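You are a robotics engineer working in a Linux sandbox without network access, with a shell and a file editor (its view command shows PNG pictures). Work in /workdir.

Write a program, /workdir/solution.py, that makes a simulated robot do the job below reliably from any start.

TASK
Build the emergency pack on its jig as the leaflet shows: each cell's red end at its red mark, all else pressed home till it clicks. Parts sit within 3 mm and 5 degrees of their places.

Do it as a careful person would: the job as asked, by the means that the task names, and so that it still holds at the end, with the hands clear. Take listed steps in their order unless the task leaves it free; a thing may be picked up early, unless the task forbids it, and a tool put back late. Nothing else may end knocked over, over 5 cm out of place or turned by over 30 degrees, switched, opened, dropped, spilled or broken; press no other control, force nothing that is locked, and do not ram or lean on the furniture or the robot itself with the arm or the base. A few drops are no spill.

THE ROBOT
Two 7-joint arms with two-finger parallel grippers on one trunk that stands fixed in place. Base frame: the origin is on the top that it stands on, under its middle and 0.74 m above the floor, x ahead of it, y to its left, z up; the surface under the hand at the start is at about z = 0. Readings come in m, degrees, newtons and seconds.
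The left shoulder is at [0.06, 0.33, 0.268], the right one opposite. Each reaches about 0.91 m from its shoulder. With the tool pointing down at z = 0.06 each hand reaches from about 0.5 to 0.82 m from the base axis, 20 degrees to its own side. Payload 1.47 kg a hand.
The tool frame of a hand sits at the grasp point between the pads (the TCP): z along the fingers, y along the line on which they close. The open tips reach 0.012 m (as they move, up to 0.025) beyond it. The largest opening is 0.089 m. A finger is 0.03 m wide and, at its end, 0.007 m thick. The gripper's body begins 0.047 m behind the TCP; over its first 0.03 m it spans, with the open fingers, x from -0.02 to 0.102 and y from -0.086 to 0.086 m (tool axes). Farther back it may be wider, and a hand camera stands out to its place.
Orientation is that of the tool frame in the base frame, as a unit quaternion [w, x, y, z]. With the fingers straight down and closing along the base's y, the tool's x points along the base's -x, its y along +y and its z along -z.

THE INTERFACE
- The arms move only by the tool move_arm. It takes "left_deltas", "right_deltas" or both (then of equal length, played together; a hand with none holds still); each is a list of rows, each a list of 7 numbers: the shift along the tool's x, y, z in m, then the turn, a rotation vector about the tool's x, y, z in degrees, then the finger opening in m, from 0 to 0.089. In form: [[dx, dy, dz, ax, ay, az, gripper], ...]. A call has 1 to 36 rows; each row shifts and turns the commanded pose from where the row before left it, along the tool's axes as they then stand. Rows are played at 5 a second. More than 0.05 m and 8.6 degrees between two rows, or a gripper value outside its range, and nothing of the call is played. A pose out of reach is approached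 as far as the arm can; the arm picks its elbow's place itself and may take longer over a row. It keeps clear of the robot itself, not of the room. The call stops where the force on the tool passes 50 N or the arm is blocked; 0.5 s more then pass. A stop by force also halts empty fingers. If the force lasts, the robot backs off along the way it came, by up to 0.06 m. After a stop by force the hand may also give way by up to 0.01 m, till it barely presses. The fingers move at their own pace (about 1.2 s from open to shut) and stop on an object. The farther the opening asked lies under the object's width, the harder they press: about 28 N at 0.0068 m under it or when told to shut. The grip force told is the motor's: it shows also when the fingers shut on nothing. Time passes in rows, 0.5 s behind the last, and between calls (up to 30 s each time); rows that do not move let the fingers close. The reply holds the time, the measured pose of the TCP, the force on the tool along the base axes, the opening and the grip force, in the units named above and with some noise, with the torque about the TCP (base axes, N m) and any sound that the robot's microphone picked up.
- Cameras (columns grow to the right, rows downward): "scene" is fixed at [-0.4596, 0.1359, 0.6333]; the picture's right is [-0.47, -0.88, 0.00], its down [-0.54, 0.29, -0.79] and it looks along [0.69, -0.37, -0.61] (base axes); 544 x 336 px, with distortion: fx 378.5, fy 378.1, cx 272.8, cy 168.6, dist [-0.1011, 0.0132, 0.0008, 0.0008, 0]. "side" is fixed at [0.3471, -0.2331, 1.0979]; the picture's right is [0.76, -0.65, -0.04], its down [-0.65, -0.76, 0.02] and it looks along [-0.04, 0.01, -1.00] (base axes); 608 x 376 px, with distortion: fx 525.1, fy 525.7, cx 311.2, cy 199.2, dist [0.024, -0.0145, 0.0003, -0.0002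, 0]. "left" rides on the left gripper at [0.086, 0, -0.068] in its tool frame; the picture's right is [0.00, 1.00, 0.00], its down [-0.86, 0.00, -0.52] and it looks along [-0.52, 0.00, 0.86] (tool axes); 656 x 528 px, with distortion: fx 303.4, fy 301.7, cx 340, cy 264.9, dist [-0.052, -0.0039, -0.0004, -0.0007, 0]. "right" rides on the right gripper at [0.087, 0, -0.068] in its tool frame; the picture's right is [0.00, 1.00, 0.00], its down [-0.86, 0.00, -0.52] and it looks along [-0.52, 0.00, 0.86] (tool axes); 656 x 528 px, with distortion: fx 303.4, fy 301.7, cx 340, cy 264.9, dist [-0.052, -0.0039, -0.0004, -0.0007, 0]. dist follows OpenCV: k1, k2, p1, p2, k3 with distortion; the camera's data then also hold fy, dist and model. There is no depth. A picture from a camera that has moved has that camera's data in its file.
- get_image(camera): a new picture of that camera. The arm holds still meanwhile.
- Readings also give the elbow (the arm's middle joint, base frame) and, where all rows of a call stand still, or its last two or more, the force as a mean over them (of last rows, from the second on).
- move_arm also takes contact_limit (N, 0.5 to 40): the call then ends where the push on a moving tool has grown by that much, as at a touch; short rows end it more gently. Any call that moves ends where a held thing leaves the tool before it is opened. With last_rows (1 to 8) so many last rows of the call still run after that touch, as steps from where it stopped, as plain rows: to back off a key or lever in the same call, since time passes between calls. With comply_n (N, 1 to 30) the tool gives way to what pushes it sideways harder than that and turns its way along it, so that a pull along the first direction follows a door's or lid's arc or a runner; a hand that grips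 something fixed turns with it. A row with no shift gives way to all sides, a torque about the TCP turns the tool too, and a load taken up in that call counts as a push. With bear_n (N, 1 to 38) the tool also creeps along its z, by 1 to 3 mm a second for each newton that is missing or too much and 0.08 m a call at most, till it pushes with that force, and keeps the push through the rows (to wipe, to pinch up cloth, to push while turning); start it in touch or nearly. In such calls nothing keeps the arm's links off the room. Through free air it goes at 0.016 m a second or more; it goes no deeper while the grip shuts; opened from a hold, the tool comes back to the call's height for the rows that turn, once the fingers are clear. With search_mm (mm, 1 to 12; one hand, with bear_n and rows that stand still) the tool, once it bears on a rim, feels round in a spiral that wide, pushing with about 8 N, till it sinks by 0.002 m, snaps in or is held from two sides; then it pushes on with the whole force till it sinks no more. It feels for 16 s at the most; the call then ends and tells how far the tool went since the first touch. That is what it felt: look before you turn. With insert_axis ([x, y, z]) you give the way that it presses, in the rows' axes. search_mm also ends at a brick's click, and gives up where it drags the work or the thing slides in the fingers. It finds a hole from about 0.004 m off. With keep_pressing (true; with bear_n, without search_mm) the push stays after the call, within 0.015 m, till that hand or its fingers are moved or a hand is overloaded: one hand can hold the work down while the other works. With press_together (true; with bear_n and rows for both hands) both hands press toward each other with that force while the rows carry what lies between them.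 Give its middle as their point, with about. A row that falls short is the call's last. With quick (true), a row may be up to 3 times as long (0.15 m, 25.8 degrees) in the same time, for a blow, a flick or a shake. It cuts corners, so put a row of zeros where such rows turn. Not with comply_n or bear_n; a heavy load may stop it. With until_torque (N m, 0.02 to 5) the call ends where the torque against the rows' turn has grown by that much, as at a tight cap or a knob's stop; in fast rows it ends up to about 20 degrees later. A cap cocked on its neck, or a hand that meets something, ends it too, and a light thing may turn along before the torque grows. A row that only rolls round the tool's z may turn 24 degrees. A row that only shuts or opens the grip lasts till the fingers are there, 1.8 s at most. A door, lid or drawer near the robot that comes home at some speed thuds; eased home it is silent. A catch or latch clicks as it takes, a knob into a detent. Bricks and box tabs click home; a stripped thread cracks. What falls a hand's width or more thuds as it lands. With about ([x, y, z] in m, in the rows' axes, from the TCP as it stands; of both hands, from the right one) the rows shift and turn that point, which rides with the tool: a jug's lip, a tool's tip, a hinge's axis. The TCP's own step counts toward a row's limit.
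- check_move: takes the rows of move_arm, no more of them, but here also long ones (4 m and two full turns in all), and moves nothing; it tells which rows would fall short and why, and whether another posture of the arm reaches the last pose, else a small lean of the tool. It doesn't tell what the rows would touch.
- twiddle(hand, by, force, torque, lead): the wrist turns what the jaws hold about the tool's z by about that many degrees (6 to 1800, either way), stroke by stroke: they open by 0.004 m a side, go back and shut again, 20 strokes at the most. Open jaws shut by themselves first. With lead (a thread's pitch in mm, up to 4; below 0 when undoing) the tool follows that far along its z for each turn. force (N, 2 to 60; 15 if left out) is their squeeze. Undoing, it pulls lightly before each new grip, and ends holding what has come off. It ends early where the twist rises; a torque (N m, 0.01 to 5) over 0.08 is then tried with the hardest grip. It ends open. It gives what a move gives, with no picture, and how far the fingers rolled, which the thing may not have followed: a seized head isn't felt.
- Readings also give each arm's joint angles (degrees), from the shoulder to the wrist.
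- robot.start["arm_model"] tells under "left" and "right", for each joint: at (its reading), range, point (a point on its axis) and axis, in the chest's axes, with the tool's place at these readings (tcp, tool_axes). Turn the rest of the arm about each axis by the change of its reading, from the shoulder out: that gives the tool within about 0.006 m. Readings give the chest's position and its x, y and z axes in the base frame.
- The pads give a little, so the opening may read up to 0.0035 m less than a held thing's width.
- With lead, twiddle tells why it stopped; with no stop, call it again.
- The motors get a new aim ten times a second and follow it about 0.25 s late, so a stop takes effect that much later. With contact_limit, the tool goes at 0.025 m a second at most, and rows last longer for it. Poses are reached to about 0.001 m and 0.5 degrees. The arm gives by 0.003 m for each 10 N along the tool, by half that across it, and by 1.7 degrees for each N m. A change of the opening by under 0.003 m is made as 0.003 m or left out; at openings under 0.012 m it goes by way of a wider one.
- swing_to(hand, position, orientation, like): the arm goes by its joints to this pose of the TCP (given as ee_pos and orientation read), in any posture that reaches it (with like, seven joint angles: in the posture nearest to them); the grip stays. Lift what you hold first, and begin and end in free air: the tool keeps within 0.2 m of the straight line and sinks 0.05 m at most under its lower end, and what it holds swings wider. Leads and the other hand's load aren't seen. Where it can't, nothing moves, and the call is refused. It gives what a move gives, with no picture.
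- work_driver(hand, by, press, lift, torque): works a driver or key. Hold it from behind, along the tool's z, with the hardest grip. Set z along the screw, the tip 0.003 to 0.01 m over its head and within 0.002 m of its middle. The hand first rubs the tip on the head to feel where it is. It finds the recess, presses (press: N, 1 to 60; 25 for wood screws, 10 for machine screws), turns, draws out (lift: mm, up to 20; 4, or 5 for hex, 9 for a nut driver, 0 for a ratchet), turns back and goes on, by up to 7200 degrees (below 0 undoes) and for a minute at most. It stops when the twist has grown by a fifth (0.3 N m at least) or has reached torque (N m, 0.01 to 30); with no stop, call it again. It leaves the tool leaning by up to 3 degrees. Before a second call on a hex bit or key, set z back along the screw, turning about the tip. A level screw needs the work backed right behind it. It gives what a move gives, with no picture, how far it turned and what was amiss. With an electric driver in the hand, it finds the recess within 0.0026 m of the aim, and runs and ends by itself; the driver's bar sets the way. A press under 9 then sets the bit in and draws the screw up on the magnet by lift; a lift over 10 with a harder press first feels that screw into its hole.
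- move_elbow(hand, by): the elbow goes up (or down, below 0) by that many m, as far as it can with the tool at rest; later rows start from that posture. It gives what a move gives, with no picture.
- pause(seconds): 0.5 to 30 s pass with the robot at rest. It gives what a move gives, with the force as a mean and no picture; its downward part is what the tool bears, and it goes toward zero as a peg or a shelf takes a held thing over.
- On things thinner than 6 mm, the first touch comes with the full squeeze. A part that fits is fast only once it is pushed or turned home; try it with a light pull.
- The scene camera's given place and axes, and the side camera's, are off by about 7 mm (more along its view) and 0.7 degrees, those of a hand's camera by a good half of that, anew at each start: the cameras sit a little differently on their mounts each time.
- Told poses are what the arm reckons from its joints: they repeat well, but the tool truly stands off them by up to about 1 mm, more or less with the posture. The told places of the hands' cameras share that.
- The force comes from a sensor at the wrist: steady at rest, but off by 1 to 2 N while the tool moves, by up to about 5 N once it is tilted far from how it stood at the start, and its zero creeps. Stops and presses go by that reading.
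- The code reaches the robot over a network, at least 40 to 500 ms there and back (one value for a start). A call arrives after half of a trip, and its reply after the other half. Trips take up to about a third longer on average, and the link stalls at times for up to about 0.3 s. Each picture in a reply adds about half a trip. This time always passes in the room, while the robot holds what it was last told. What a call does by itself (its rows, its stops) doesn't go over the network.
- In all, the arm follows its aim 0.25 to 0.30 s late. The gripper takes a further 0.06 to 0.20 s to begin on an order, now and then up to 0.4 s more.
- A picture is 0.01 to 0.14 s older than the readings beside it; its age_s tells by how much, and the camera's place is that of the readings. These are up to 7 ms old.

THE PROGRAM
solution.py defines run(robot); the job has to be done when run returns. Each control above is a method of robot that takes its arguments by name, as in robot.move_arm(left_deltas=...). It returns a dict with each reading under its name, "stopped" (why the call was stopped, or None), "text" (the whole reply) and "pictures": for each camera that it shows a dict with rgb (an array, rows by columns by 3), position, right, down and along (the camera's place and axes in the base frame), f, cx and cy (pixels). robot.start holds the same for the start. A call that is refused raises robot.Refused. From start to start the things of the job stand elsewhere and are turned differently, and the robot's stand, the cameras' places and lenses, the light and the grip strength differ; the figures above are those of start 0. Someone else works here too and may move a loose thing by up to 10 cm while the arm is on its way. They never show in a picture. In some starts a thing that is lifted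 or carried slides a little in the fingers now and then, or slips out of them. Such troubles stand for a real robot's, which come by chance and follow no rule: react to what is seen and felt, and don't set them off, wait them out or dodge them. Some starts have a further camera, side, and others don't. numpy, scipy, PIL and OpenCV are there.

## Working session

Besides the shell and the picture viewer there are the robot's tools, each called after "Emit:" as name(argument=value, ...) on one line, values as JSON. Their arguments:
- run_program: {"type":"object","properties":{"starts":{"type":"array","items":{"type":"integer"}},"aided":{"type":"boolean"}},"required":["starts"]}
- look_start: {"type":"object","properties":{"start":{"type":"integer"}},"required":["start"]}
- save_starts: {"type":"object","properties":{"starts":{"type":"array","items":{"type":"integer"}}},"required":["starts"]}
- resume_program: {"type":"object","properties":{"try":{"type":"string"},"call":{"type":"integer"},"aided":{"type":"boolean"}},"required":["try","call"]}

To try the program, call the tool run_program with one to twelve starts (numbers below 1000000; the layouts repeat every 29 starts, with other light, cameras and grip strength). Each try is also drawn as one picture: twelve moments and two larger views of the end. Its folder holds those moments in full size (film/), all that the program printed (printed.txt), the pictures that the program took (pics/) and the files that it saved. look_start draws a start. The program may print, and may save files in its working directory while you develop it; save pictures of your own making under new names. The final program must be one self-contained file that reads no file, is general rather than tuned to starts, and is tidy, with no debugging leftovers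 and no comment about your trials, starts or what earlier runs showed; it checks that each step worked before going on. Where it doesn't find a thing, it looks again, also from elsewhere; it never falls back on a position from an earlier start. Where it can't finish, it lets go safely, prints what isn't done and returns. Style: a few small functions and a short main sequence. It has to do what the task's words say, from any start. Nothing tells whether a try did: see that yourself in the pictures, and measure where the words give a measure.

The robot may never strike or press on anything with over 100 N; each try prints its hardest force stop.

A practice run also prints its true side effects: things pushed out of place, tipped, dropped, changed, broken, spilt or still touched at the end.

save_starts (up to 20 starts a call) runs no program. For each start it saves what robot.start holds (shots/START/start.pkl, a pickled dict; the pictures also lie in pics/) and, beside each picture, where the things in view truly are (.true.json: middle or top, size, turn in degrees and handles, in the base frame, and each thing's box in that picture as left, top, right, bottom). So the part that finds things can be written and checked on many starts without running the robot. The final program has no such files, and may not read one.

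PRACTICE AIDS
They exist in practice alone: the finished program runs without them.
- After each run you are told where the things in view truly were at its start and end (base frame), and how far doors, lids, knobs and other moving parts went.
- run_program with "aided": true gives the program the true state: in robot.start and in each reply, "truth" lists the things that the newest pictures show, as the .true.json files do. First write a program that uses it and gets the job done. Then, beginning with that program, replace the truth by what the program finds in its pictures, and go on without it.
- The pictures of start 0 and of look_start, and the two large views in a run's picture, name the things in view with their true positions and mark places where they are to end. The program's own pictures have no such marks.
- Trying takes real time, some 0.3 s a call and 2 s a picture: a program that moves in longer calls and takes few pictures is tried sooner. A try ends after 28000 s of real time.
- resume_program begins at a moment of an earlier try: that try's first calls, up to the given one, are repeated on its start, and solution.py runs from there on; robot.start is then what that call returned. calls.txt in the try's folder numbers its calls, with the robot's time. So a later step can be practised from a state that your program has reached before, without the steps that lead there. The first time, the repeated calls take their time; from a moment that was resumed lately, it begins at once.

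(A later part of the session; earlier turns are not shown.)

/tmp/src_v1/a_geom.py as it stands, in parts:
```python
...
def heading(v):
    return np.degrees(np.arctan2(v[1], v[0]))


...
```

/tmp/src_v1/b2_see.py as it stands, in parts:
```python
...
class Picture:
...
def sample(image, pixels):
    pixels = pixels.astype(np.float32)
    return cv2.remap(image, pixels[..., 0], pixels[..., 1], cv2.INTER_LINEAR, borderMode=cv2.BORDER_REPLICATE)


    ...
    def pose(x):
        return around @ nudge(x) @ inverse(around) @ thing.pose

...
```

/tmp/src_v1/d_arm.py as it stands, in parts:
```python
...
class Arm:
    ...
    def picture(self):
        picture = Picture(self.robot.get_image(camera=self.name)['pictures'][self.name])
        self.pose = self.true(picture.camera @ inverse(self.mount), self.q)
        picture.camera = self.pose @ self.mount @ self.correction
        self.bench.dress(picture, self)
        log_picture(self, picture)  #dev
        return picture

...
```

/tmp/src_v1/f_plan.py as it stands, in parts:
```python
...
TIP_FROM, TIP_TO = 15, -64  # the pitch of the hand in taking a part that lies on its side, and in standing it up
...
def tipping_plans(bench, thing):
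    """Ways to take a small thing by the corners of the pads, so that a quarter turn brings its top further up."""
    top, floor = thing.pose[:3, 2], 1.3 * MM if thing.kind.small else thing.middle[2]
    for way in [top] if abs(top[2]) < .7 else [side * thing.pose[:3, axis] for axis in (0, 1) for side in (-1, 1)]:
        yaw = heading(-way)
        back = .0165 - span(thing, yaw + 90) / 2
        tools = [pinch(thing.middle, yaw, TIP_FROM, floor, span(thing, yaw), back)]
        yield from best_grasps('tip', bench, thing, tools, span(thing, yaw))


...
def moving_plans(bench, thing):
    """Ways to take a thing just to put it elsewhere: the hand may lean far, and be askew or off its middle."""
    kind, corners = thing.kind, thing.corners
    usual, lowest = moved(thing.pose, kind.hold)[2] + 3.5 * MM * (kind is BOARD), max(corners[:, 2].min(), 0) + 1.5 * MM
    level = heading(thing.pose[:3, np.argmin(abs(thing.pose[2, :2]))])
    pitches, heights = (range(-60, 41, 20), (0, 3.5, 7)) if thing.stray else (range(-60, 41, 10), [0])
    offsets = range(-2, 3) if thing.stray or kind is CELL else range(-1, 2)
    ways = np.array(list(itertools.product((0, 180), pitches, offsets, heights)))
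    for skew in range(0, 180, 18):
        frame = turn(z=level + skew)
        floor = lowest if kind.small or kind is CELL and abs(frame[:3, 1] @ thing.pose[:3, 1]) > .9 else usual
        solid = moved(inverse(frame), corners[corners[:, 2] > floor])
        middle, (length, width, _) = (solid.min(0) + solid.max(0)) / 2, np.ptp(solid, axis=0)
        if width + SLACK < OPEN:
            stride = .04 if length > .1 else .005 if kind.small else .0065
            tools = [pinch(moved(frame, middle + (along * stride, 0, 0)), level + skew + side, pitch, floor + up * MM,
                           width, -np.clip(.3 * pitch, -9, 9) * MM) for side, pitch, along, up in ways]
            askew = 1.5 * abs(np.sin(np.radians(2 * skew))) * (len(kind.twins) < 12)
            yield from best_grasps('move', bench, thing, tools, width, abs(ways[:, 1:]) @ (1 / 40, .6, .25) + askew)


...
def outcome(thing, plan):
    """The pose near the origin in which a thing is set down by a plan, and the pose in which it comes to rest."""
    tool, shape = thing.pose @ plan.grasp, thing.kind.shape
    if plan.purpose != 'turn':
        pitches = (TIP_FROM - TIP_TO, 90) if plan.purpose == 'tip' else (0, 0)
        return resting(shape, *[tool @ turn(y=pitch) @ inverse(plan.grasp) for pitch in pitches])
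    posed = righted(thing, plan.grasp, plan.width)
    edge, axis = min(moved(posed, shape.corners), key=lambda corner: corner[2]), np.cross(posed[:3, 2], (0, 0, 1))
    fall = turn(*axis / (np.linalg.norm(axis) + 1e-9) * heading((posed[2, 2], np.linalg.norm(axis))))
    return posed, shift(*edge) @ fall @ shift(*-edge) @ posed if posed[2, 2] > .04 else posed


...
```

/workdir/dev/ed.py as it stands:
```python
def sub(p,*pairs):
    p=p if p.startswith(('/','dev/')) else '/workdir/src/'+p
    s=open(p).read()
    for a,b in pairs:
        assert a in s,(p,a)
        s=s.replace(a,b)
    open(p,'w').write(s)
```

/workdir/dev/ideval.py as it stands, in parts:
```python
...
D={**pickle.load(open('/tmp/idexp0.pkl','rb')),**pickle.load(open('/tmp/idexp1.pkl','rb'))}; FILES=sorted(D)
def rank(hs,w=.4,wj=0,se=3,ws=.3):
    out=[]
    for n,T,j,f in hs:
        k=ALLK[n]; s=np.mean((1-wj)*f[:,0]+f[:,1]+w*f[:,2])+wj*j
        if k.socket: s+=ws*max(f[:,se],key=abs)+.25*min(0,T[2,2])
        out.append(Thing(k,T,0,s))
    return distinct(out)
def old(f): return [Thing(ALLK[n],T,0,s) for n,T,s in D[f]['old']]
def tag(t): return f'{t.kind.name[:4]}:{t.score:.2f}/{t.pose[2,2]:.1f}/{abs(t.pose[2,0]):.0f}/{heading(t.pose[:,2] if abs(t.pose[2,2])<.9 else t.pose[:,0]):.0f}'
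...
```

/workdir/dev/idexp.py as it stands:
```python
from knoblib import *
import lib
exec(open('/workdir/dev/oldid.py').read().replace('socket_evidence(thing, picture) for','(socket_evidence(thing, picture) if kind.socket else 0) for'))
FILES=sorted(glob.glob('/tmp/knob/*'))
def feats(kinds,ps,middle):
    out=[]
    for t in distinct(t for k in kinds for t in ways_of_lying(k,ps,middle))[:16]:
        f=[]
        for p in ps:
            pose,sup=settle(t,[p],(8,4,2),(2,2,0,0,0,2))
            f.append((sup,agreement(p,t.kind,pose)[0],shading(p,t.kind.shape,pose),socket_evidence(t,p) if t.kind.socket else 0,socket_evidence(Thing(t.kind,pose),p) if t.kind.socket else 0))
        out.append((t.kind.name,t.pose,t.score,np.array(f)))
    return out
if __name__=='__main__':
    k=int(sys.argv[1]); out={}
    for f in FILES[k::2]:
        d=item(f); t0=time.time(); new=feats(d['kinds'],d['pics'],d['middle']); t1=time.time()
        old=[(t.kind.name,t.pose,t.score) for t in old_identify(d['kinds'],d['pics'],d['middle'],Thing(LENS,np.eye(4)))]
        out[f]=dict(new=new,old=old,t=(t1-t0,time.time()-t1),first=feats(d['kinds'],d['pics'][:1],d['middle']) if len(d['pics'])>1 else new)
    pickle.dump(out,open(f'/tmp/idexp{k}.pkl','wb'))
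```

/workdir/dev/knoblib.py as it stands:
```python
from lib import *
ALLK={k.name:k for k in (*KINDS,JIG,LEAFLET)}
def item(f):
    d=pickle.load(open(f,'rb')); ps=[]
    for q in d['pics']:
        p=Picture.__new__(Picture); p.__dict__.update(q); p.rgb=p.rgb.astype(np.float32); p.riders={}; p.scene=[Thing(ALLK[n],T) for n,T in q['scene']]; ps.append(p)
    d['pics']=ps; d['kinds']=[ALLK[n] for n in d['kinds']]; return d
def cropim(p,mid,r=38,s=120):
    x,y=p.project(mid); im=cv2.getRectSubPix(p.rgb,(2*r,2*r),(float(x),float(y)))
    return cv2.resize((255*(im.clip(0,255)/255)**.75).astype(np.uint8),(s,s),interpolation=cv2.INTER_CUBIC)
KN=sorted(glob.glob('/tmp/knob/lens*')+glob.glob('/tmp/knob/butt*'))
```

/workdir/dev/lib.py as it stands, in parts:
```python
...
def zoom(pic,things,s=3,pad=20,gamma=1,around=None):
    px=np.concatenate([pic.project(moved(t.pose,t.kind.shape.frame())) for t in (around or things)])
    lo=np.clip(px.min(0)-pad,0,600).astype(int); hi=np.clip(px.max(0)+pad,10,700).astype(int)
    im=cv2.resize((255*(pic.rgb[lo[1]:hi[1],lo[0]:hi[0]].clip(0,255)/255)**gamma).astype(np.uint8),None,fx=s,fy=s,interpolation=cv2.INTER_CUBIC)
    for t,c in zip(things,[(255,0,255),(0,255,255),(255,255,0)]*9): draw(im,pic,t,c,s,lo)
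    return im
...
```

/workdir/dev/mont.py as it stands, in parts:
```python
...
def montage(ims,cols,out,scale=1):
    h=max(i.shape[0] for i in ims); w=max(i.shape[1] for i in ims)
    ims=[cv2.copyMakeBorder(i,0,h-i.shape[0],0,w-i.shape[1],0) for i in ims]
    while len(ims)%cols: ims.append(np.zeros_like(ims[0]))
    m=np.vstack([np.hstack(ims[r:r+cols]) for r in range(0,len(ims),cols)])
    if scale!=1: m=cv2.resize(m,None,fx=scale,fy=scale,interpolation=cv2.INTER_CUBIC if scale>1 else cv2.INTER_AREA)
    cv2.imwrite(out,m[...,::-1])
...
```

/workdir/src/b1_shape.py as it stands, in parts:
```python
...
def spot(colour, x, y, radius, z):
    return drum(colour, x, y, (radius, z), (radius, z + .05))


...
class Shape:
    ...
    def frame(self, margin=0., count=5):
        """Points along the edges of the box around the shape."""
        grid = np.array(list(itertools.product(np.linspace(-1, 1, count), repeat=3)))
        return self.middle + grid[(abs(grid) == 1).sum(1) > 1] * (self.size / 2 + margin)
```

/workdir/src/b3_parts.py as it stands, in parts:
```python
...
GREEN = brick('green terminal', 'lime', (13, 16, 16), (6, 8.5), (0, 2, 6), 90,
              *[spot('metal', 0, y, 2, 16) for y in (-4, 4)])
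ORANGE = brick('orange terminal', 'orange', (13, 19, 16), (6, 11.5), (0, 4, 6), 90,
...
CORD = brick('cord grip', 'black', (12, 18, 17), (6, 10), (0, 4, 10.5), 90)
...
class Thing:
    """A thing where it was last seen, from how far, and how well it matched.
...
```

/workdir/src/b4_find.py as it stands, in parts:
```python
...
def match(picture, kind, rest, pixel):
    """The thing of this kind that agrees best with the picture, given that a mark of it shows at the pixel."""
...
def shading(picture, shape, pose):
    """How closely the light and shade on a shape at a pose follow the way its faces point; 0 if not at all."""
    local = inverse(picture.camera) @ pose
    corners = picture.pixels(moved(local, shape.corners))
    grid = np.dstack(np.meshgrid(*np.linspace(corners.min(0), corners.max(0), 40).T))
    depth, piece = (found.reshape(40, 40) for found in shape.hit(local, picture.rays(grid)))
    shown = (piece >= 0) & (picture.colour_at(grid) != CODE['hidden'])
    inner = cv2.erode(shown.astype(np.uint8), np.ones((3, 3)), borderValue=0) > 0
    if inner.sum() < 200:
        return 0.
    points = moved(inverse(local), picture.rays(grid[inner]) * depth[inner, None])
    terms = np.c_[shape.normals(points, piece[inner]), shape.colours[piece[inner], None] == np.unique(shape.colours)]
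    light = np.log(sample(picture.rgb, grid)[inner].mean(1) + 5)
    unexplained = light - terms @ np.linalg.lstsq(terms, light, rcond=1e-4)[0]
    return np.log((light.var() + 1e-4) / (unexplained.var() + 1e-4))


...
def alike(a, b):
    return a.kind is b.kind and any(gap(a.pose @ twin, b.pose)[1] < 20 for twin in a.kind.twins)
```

View /workdir/view/a.png

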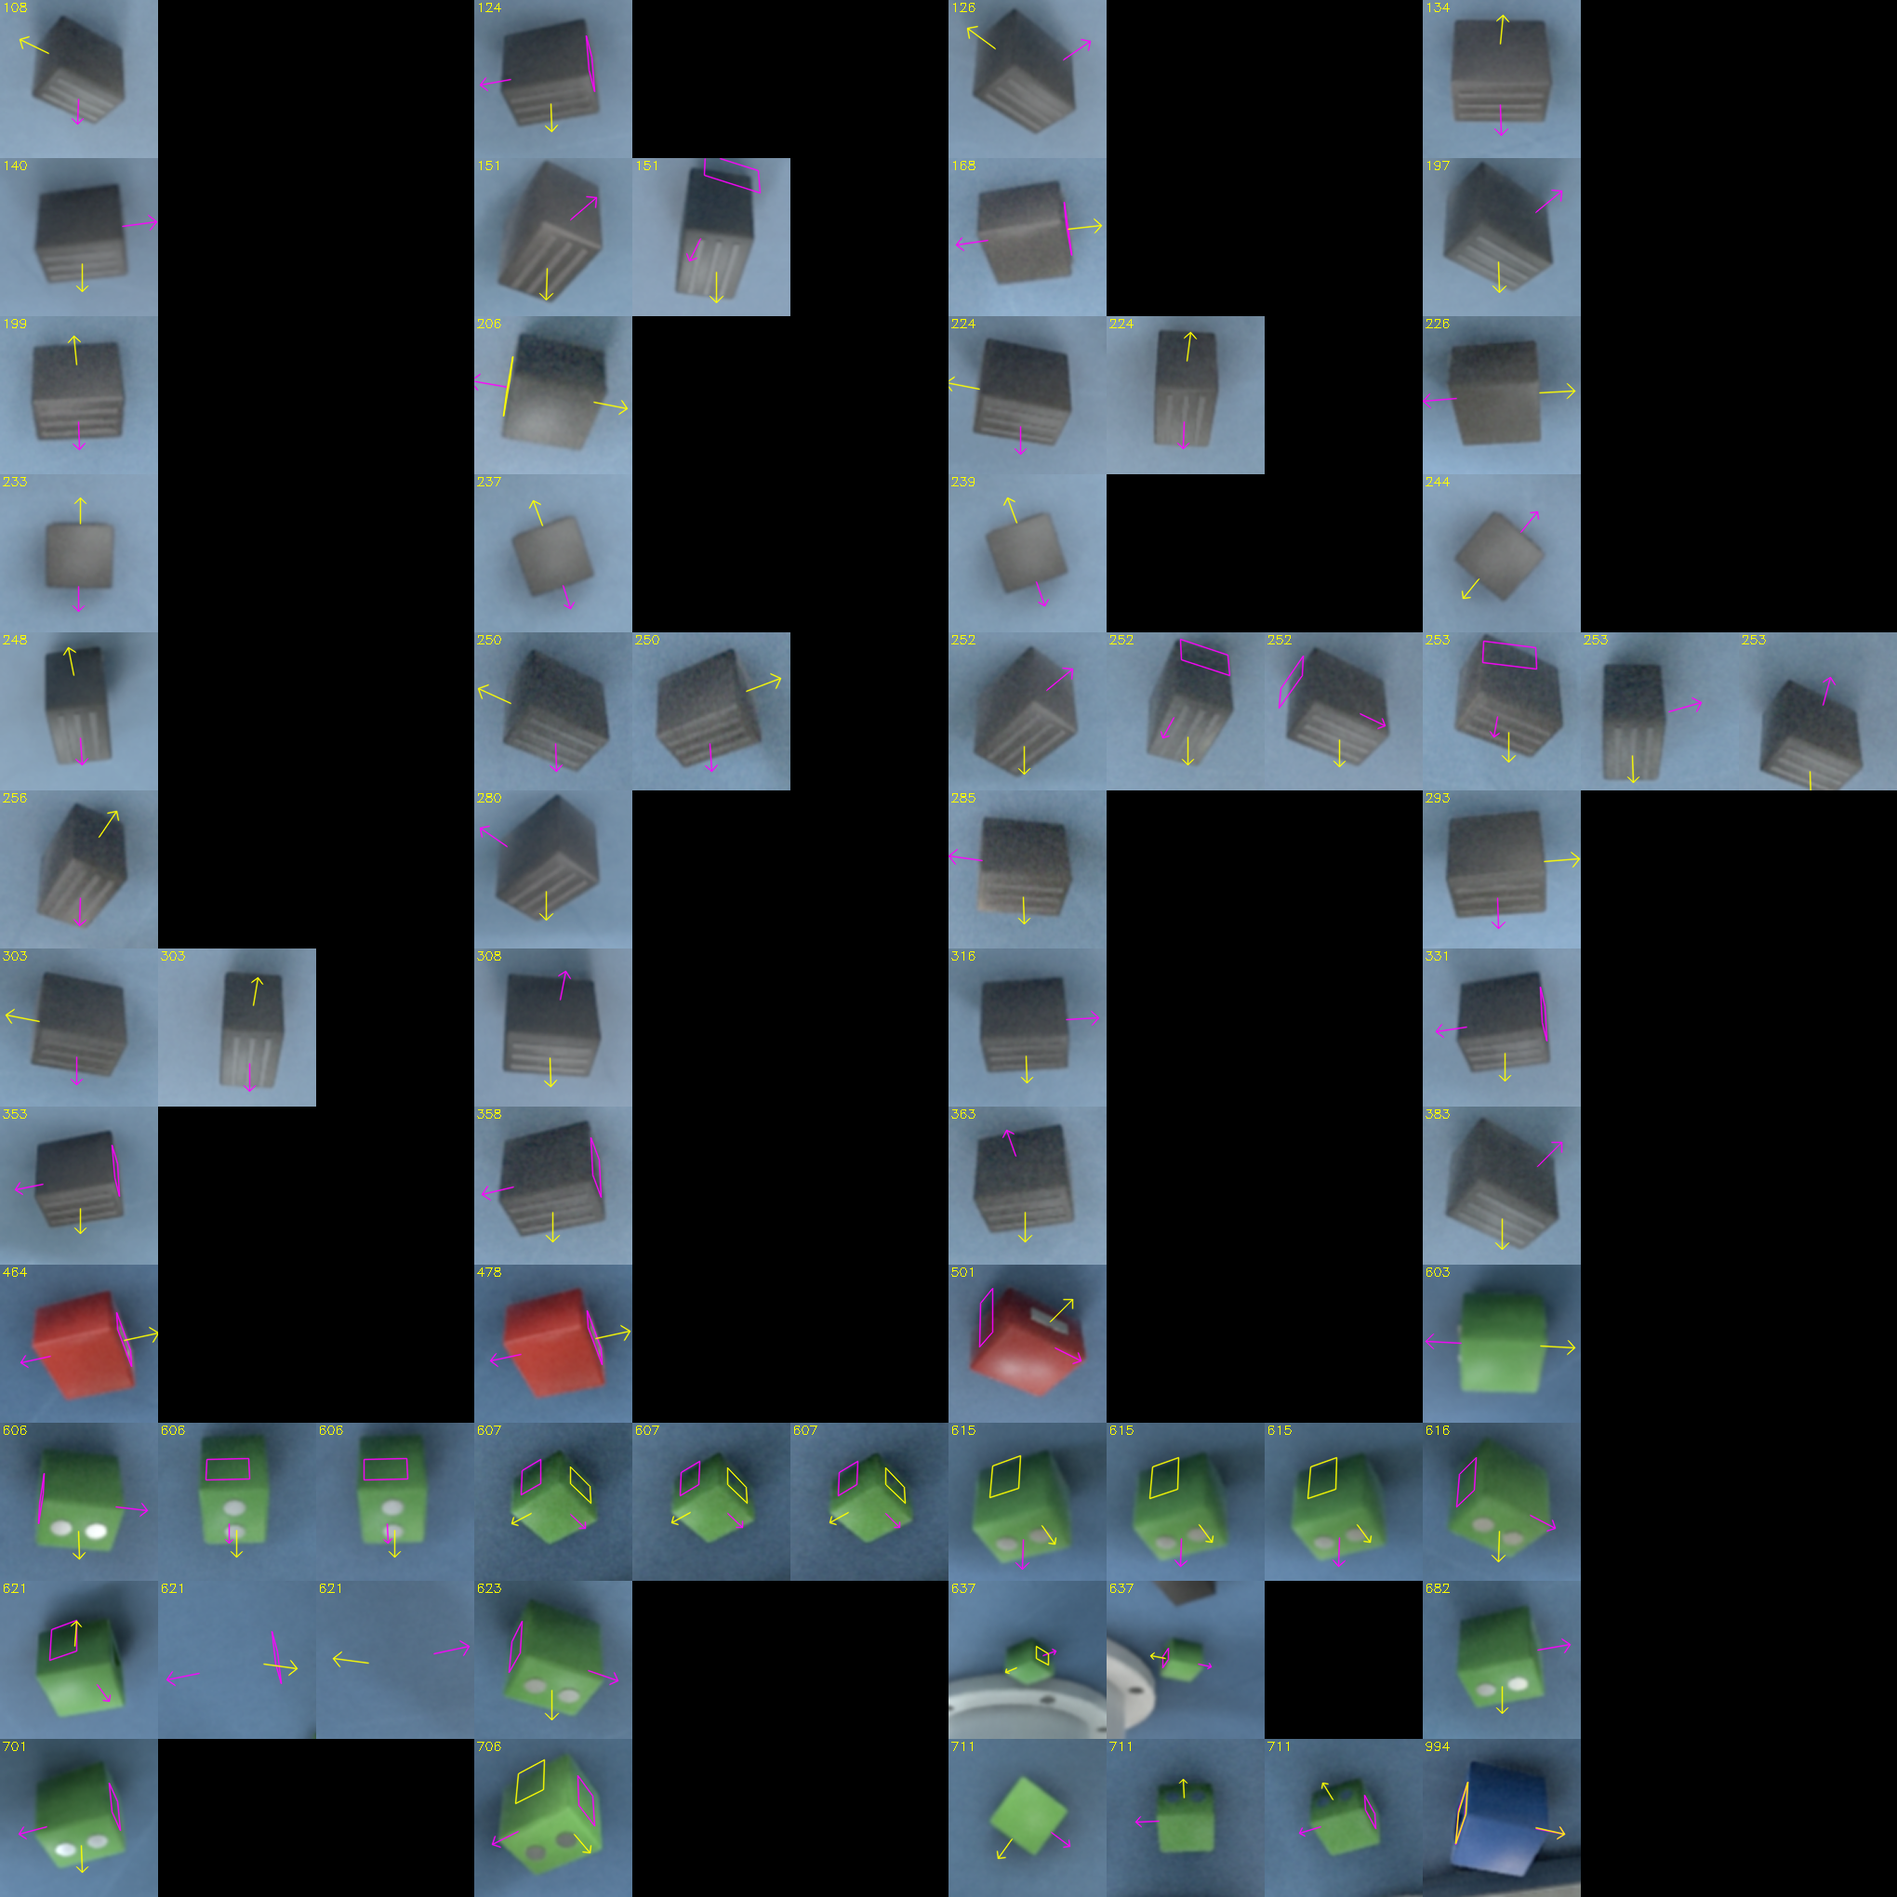

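```bash
cd /workdir && ./r <<'E'
import glob,re,collections
C=collections.Counter()
for f in sorted(glob.glob('/workdir/runs/0[3-5]*/log.txt')):
    plan=None; g=''
    for l in open(f,errors='ignore'):
        if ' guess ' in l: g=l.strip()
        m=re.match(r'\[(\d+)\] plan (.*?) (seat|tip|move|turn) ',l)
        if m: plan=m
        m=re.match(r'\[(\d+)\] truth (.*?) \[.*tilt (\d+)',l)
        if m and plan:
            if plan[2] in('cord grip','fuse','relay','green terminal','orange terminal','lens','button'):
                C[plan[2],plan[3]]+=1
                if plan[3]=='seat' and int(m[3])>20 or plan[3]=='tip' and int(m[3])<60: print(f[14:-8],plan[0],m[3],g[:80])
            plan=None
print(C)
E
./r <<'E'
from ideval import *
for i in (615,706,607,637,616,623):
    f=FILES[i]; print(i,item(f)['said'])
    for n,T,j,ft in D[f]['new'][:9]: print('   ',tag(Thing(ALLK[n],T,0,j)),ft.mean(0).round(2))
E
```

```text
030_start13 [760] plan button tip  0 [760] guess butt:1.88/0/-84 butt:1.79/1/0 butt:1.70/0/99 butt:1.51/0/165
031_start20 [323] plan cord grip seat  169 [323] guess cord:1.47/1/0 cord:1.33/-1/37 cord:1.21/0/-143 cord:1.14/0/39
031_start20 [376] plan cord grip seat  180 [376] guess cord:1.44/1/0 cord:1.35/-1/37 cord:1.20/0/38 cord:1.07/-1/128
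031_start20 [430] plan cord grip seat  180 [430] guess cord:1.49/1/0 cord:1.36/-1/-144 cord:1.29/0/-144 cord:1.10/0/36
031_start20 [600] plan cord grip seat  180 [600] guess cord:1.58/1/0 cord:1.48/-1/-132 cord:1.26/0/48 cord:1.17/0/-132
031_start24 [291] plan green terminal tip  0 [291] guess gree:1.38/0/-96 gree:1.37/1/0 gree:1.25/0/172 gree:1.16/0/-8
057_start202 [706] plan lens tip  40 [706] guess lens:1.13/0/-106 lens:1.10/0/-18
Counter({('cord grip', 'seat'): 92, ('cord grip', 'tip'): 90, ('orange terminal', 'tip'): 53, ('fuse', 'tip'): 48, ('fuse', 'seat'): 46, ('green terminal', 'tip'): 46, ('relay', 'seat'): 45, ('orange terminal', 'seat'): 45, ('green terminal', 'seat'): 43, ('lens', 'seat'): 40, ('button', 'seat'): 38, ('cord grip', 'move'): 31, ('green terminal', 'move'): 20, ('fuse', 'move'): 18, ('orange terminal', 'move'): 13, ('lens', 'tip'): 7, ('button', 'move'): 4, ('button', 'tip'): 4, ('lens', 'move'): 4, ('relay', 'move'): 4})
615 gree:1.38/0/-96 gree:1.37/1/0 gree:1.25/0/172 gree:1.16/0/-8
    gree:0.63/0.0/0/172 [ 0.63  0.75  1.05 -0.46 -0.45]
    gree:0.63/-1.0/0/83 [ 0.62  0.78  1.05 -1.   -1.  ]
    gree:0.59/1.0/0/-97 [0.59 0.77 1.09 0.   0.  ]
    gree:0.45/0.0/0/-8 [0.45 0.71 1.05 0.   0.  ]
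    gree:0.42/0.0/1/-97 [ 0.41  0.75  1.2  -1.   -1.  ]
    gree:0.42/0.0/1/173 [ 0.41  0.74  1.2  -0.57 -0.54]
    lens:0.36/0.0/0/-98 [0.36 0.71 0.44 0.   0.  ]
    gree:0.35/0.0/0/-95 [0.36 0.72 1.2  1.48 1.46]
    gree:0.33/1.0/0/16 [0.33 0.74 0.7  0.   0.  ]
706 gree:1.81/1/0 gree:1.64/0/-98
    gree:0.94/-1.0/0/172 [ 0.94  0.92  1.16 -0.17 -0.17]
    gree:0.94/0.0/0/-98 [ 0.94  0.93  1.16 -0.75 -0.76]
    gree:0.78/1.0/0/172 [0.77 0.84 1.2  0.   0.  ]
    gree:0.60/0.0/0/82 [0.61 0.56 1.16 0.   0.  ]
    gree:0.49/-1.0/0/-98 [ 0.49  0.82  1.34 -1.   -1.  ]
    gree:0.48/0.0/0/-8 [0.48 0.81 1.35 0.97 0.98]
    gree:0.47/0.0/1/-107 [ 0.47  0.85  1.02 -0.28 -0.25]
    gree:0.46/0.0/1/-17 [ 0.47  0.79  1.02 -1.   -1.  ]
    gree:0.40/0.0/1/82 [0.41 0.73 1.27 0.   0.  ]
607 gree:1.60/0/177 gree:1.50/0/-93 gree:1.39/0/88 gree:1.38/0/178
    gree:0.86/0.0/1/88 [0.88 0.85 1.42 0.06 0.01]
    gree:0.86/0.0/1/178 [ 0.89  0.83  1.42 -1.   -1.  ]
    gree:0.73/0.0/1/-94 [0.71 0.81 1.43 0.   0.  ]
    gree:0.56/0.0/1/-2 [0.58 0.46 1.42 0.   0.  ]
    gree:0.56/-1.0/0/-2 [ 0.58  0.86  0.68 -1.   -1.  ]
    gree:0.52/0.0/0/87 [ 0.52  0.8   0.97 -1.   -1.  ]
    gree:0.50/0.0/0/176 [0.49 0.83 1.1  1.41 1.48]
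    gree:0.49/-1.0/0/85 [ 0.5   0.82  1.1  -1.   -1.  ]
    lens:0.41/-1.0/0/-172 [0.41 0.77 0.53 0.   0.  ]
637 gree:1.49/0/-93 gree:1.30/0/178 gree:1.12/0/87 lens:1.08/0/19
    gree:0.89/0.0/1/178 [ 0.93  0.71  1.26 -0.8  -0.83]
    gree:0.83/0.0/1/92 [ 0.91  0.56  1.28  0.23 -0.03]
    gree:0.79/0.0/1/-93 [ 0.86  0.7   1.25 -0.32  0.02]
    gree:0.58/0.0/1/-2 [0.61 0.36 1.26 0.   0.  ]
    gree:0.50/-1.0/0/0 [ 0.58  0.65  0.5  -0.5  -0.5 ]
    gree:0.48/0.0/0/96 [ 0.55  0.56  0.53 -0.48 -0.38]
    lens:0.43/0.0/0/26 [0.44 0.71 1.45 0.   0.  ]
    gree:0.42/0.0/0/-89 [ 0.49  0.66  0.5  -0.18 -0.14]
    gree:0.41/-1.0/0/52 [ 0.4   0.61  0.69 -0.5  -0.5 ]
616 gree:1.45/1/0 gree:1.28/0/172 gree:1.17/0/-176 gree:1.11/0/-8
    gree:0.79/-1.0/0/-99 [ 0.78  0.82  1.25 -1.   -1.  ]
    gree:0.79/0.0/0/171 [ 0.79  0.79  1.25 -0.29 -0.28]
    gree:0.69/1.0/0/82 [0.7  0.77 1.39 0.   0.  ]
    gree:0.52/0.0/0/-8 [0.52 0.56 1.26 0.   0.  ]
    gree:0.40/0.0/1/-176 [ 0.41  0.85  1.38 -0.34 -0.34]
    gree:0.40/0.0/1/94 [ 0.4   0.75  1.38 -1.   -1.  ]
    gree:0.38/0.0/0/65 [ 0.37  0.83  1.1  -1.   -1.  ]
    gree:0.37/-1.0/0/-27 [ 0.37  0.78  1.08 -1.   -1.  ]
    lens:0.36/0.8/0/-9 [0.35 0.67 1.33 0.   0.  ]
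623 gree:1.74/1/0 gree:1.58/0/124 gree:1.40/0/-56 gree:1.38/0/134
    gree:0.78/-1.0/0/-146 [ 0.78  0.84  1.54 -1.   -1.  ]
    gree:0.78/0.0/0/124 [ 0.78  0.86  1.55 -0.22 -0.22]
    gree:0.68/1.0/0/-146 [0.68 0.86 1.65 0.   0.  ]
    gree:0.57/0.0/0/-56 [0.57 0.83 1.54 0.   0.  ]
    gree:0.50/0.0/1/134 [0.5  0.89 1.51 0.   0.  ]
    gree:0.50/0.0/1/44 [ 0.5   0.83  1.51 -0.5  -0.46]
    gree:0.47/0.0/1/-46 [0.49 0.74 1.51 0.   0.  ]
    gree:0.44/0.0/0/35 [ 0.45  0.79  1.42 -1.   -1.  ]
    gree:0.44/-1.0/0/-57 [ 0.44  0.86  1.39 -1.   -1.  ]
```

```bash
cd /workdir && ./r <<'E'
from ideval import *
ims=[]
def up(i):
    f=FILES[i]; d=item(f); t=[t for t in rank(D[f]['new']) if t.pose[2,2]>.9][0]; p=d['pics'][0]; return p,t
orange=[i for i,f in enumerate(FILES) if '/oran' in f and rank(D[f]['new'])[0].pose[2,2]>.9][-3:]
for i in (706,616,623,701,682,*orange,124,134,248,256):
    p,t=up(i); im=zoom(p,[t],6,6,gamma=.5 if t.kind is CORD else .8); ims.append(cv2.resize(im,(480,480)))
montage(ims,4,'/workdir/view/a.png')
E
```

```text
(no output)
```

View /workdir/view/a.png

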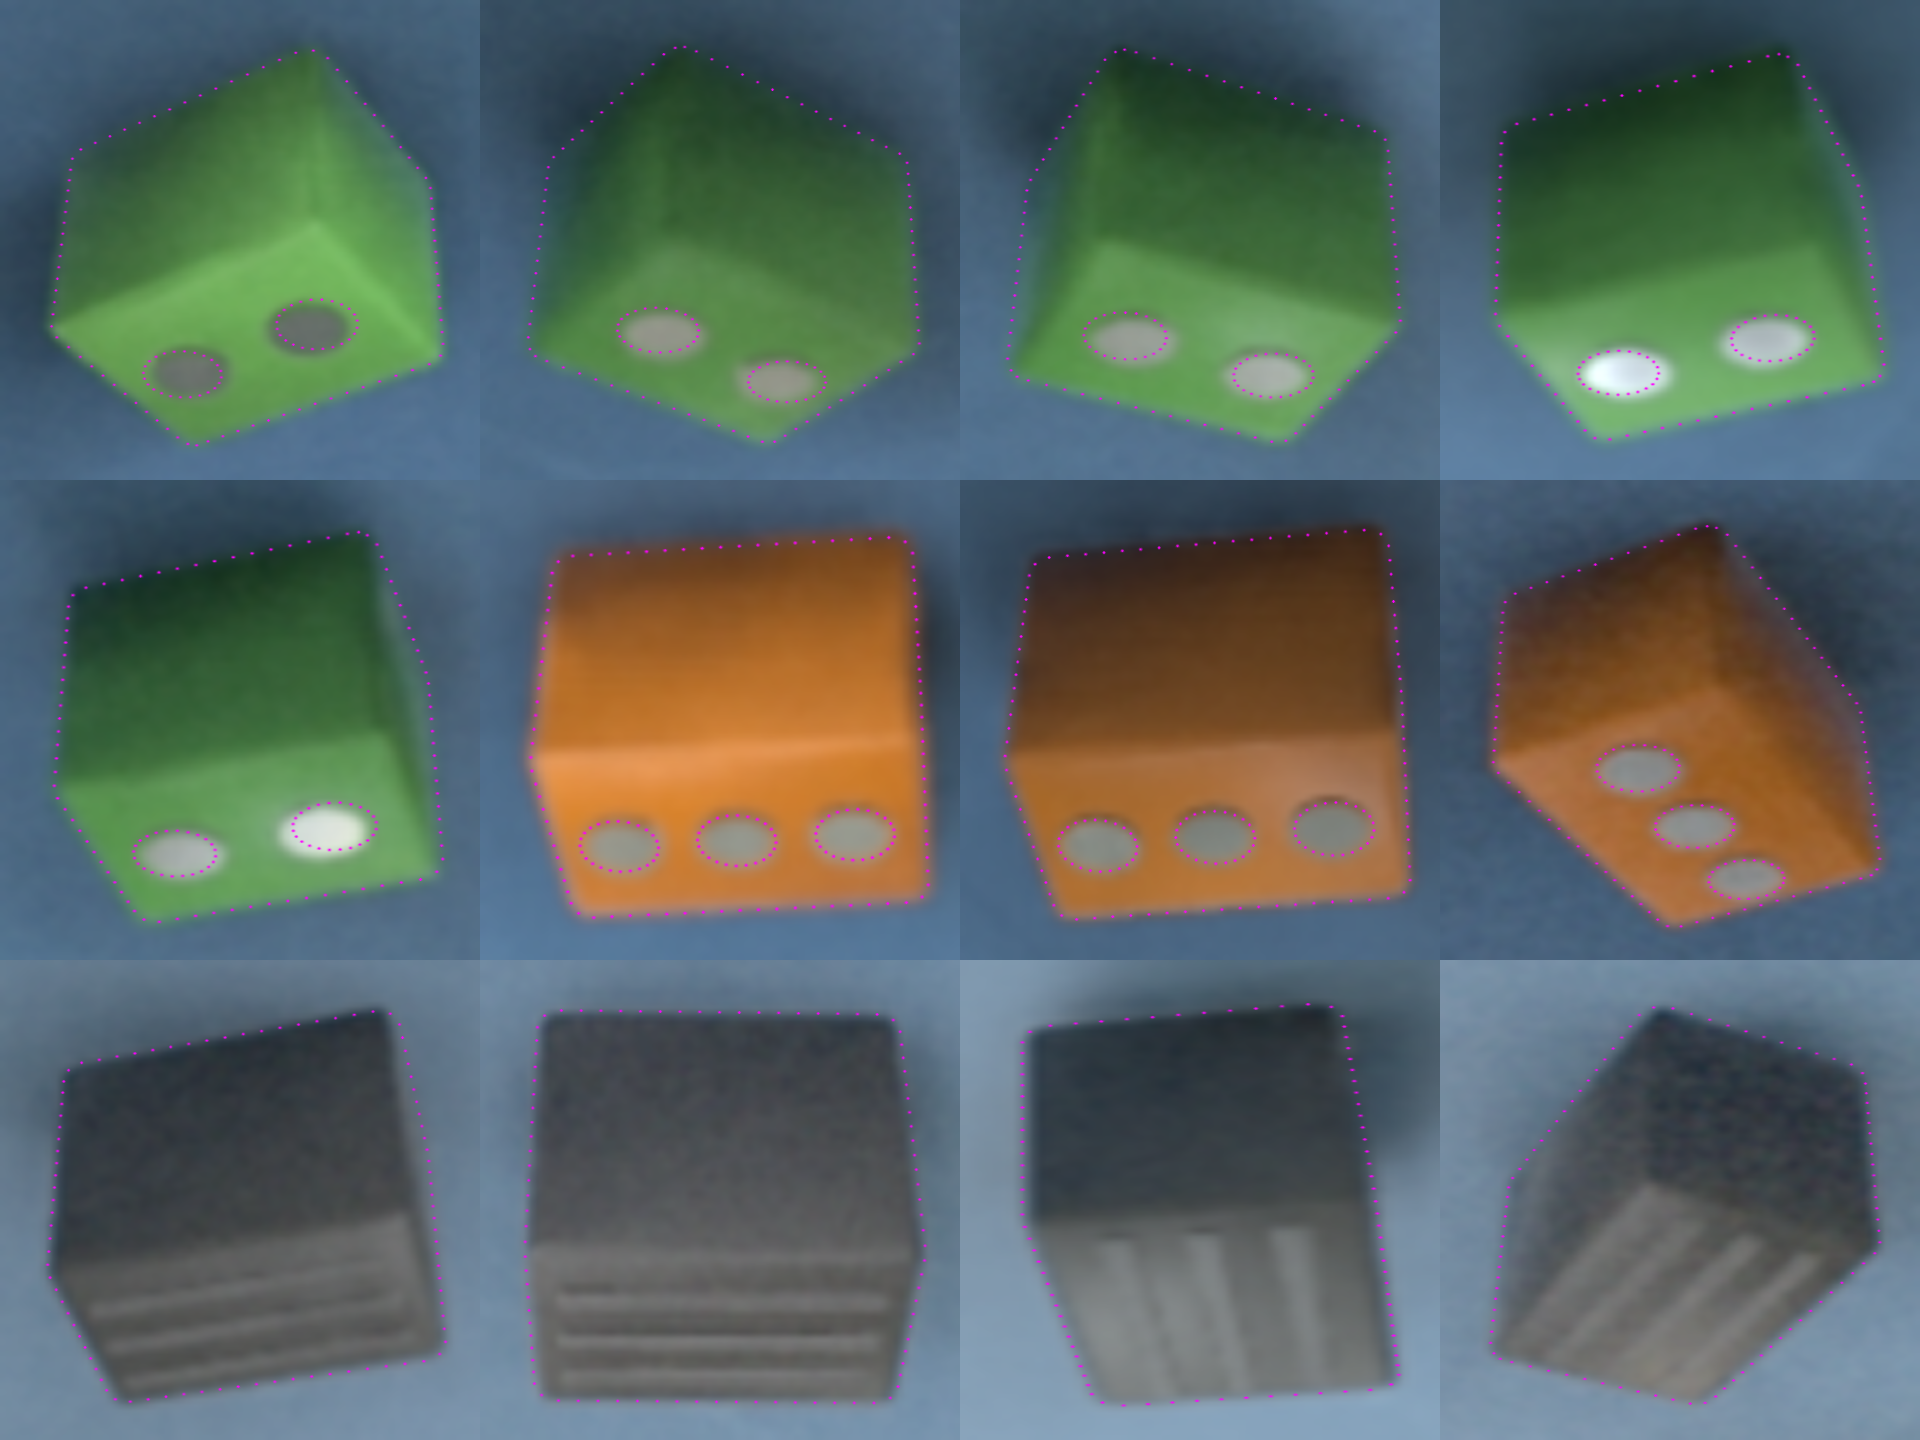

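```bash
cd /workdir && diff -rq src /tmp/src_v1; ./r <<'E'
from ed import *
sub('b3_parts.py',("spot('metal', 0, y, 2, 16) for y in (-4, 4)","spot('metal', 0, y, 2.1, 16) for y in (-3.7, 3.7)"))
sub('b4_find.py',("""    light = np.log(sample(picture.rgb, grid)[inner].mean(1) + 5)
""","""    light = np.log(sample(picture.rgb, grid)[inner] + 15)
"""),("np.log((light.var() + 1e-4) / (unexplained.var() + 1e-4))","np.log((light.var(0).sum() + 3e-4) / (unexplained.var(0).sum() + 3e-4))"))
sub('f_plan.py',("so that a quarter turn brings its top further up.","so that turning the hand brings its top up."),
("for way in [top] if abs(top[2]) < .7 else","for way in [top] if top[2] > -.7 else"),
("""        pitches = (TIP_FROM - TIP_TO, 90) if plan.purpose == 'tip' else (0, 0)
""","""        tilt = heading((thing.pose[2, 2], np.linalg.norm(thing.pose[:2, 2])))
        pitches = np.minimum(tilt, (TIP_FROM - TIP_TO, 90)) * (plan.purpose == 'tip')
"""),
("""            askew = 1.5 * abs(np.sin(np.radians(2 * skew))) * (len(kind.twins) < 12)
""","""            square = min(1, abs(frame[:3, 1] @ thing.pose[:3, :3]).max())
            askew = 1.5 * np.sin(2 * np.arccos(square)) * (len(kind.twins) < 12 or abs(thing.pose[2, 2]) < .8)
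"""))
E
cd dev; export OMP_NUM_THREADS=1 OPENBLAS_NUM_THREADS=1; (python3 idexp.py 0 & python3 idexp.py 1; wait)
```

```text
Files src/b1_shape.py and /tmp/src_v1/b1_shape.py differ
Files src/b3_parts.py and /tmp/src_v1/b3_parts.py differ
Files src/b4_find.py and /tmp/src_v1/b4_find.py differ
Still running in the background as job /tmp/bash_jobs.1000/f738e897c1db (pid 13783).
```

```bash
cd /workdir; J=/tmp/bash_jobs.1000/f738e897c1db; for i in $(seq 100); do [ -f $J/rc ] && break; sleep 5; done; cat $J/stdout $J/stderr | tail -5; ls -la /tmp/idexp*.pkl
./r <<'E'
from ideval import *
def cut(hs,m=.3):
    return [h for i,h in enumerate(hs) if i<2 or h[2]>hs[0][2]*(1-m)]
for nm in ('butt','lens','cord','fuse','gree','oran','rela'):
    fs=[f for f in FILES if f'/{nm}' in f]
    o=np.array([old(f)[0].score-old(f)[1].score for f in fs]); print(nm,len(fs),'old',np.percentile(o,[2,10,50]).round(2))
    for m in (1,.45,.35):
        R=[rank(cut(D[f]['new'],m)) for f in fs]
        print('    ',m,np.percentile([r[0].score-r[1].score for r in R],[2,10,50]).round(2),'best',np.percentile([r[0].score for r in R],[2,10,50]).round(2),'differ',sum(not alike(r[0],old(f)[0]) for r,f in zip(R,fs)),'vs uncut',[FILES.index(f) for r,f in zip(R,fs) if not alike(r[0],rank(D[f]['new'])[0])])
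    ratio=[]
    for f in fs:
        b=rank(D[f]['new'])[0]; k=[i for i,h in enumerate(D[f]['new']) if h[1] is b.pose][0]; ratio.append((round(float(D[f]['new'][k][2]/D[f]['new'][0][2]),2),k,FILES.index(f)))
    print('    lowest support ratio of winners',sorted(ratio)[:6],'max rank',max(r[1] for r in ratio))
E
```

```text
Files src/b1_shape.py and /tmp/src_v1/b1_shape.py differ
Files src/b3_parts.py and /tmp/src_v1/b3_parts.py differ
Files src/b4_find.py and /tmp/src_v1/b4_find.py differ
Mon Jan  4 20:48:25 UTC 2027
-rw-r--r-- 1 agent agent 4532723 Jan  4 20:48 /tmp/idexp0.pkl
-rw-r--r-- 1 agent agent 4496076 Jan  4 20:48 /tmp/idexp1.pkl
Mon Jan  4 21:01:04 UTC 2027
butt 96 old [0.06 0.08 0.19]
     1 [0.33 0.4  0.56] best [2.01 2.33 2.53] differ 0 vs uncut []
     0.45 [0.33 0.4  0.57] best [2.01 2.33 2.53] differ 0 vs uncut []
     0.35 [0.33 0.4  0.58] best [2.01 2.33 2.53] differ 0 vs uncut []
    lowest support ratio of winners [(1.0, 0, 0), (1.0, 0, 1), (1.0, 0, 2), (1.0, 0, 3), (1.0, 0, 4), (1.0, 0, 5)] max rank 0
lens 114 old [0.01 0.02 0.13]
     1 [0.32 0.43 0.63] best [2.21 2.37 2.62] differ 11 vs uncut []
     0.45 [0.29 0.43 0.64] best [2.18 2.36 2.62] differ 10 vs uncut [823]
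     0.35 [0.28 0.43 0.64] best [2.04 2.34 2.62] differ 10 vs uncut [823, 824]
    lowest support ratio of winners [(0.55, 5, 823), (0.63, 11, 824), (0.85, 2, 819), (0.9, 1, 820), (0.99, 1, 812), (0.99, 1, 826)] max rank 11
cord 299 old [0.   0.01 0.19]
     1 [0.   0.02 0.22] best [1.73 1.88 2.15] differ 31 vs uncut []
     0.45 [0.   0.02 0.22] best [1.73 1.88 2.15] differ 31 vs uncut []
     0.35 [0.   0.02 0.23] best [1.73 1.88 2.15] differ 31 vs uncut []
    lowest support ratio of winners [(0.72, 4, 134), (0.77, 2, 303), (0.8, 2, 224), (0.8, 3, 158), (0.81, 2, 293), (0.82, 2, 256)] max rank 5
fuse 151 old [0.01 0.2  0.51]
     1 [0.01 0.23 0.77] best [2.01 2.18 2.47] differ 3 vs uncut []
     0.45 [0.01 0.33 0.8 ] best [2.01 2.18 2.47] differ 3 vs uncut []
     0.35 [0.01 0.33 0.8 ] best [2.01 2.18 2.47] differ 3 vs uncut []
    lowest support ratio of winners [(0.91, 1, 443), (0.92, 1, 464), (0.93, 1, 478), (0.94, 1, 436), (0.94, 1, 466), (0.95, 1, 480)] max rank 1
gree 168 old [0.01 0.09 0.26]
     1 [0.01 0.13 0.33] best [1.92 2.12 2.37] differ 6 vs uncut []
     0.45 [0.01 0.13 0.33] best [1.88 2.12 2.37] differ 6 vs uncut [615, 621]
     0.35 [0.01 0.15 0.33] best [1.88 2.12 2.37] differ 6 vs uncut [615, 621]
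    lowest support ratio of winners [(0.43, 8, 621), (0.52, 7, 615), (0.68, 3, 581), (0.79, 2, 696), (0.81, 5, 606), (0.83, 1, 654)] max rank 8
oran 152 old [0.12 0.18 0.47]
     1 [0.16 0.31 0.66] best [1.95 2.15 2.34] differ 0 vs uncut []
     0.45 [0.16 0.31 0.68] best [1.95 2.15 2.34] differ 0 vs uncut []
     0.35 [0.16 0.31 0.69] best [1.95 2.15 2.34] differ 0 vs uncut []
    lowest support ratio of winners [(0.84, 1, 869), (0.85, 1, 828), (0.85, 1, 848), (0.85, 1, 892), (0.85, 1, 928), (0.86, 1, 933)] max rank 1
rela 74 old [0.05 0.2  0.4 ]
     1 [0.23 0.5  0.76] best [1.78 2.36 2.62] differ 1 vs uncut []
     0.45 [0.23 0.5  0.82] best [1.78 2.36 2.62] differ 1 vs uncut []
     0.35 [0.23 0.52 0.87] best [1.78 2.36 2.62] differ 1 vs uncut []
    lowest support ratio of winners [(0.92, 6, 996), (0.96, 2, 995), (0.97, 1, 1027), (0.97, 1, 1036), (0.97, 2, 1041), (0.98, 2, 1012)] max rank 6
```

```bash
cd /workdir && cat /tmp/bash_jobs.1000/f738e897c1db/stdout | tail -60; cat /tmp/bash_jobs.1000/f738e897c1db/stderr | tail; diff -rq src /tmp/src_v1; cmp solution.py /tmp/solution_final_v1.py
```

```text
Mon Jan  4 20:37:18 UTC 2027
Files src/b1_shape.py and /tmp/src_v1/b1_shape.py differ
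Files src/b3_parts.py and /tmp/src_v1/b3_parts.py differ
Files src/b4_find.py and /tmp/src_v1/b4_find.py differ
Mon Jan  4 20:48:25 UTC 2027
Files src/b1_shape.py and /tmp/src_v1/b1_shape.py differ
Files src/b3_parts.py and /tmp/src_v1/b3_parts.py differ
Files src/b4_find.py and /tmp/src_v1/b4_find.py differ
Files src/f_plan.py and /tmp/src_v1/f_plan.py differ
```

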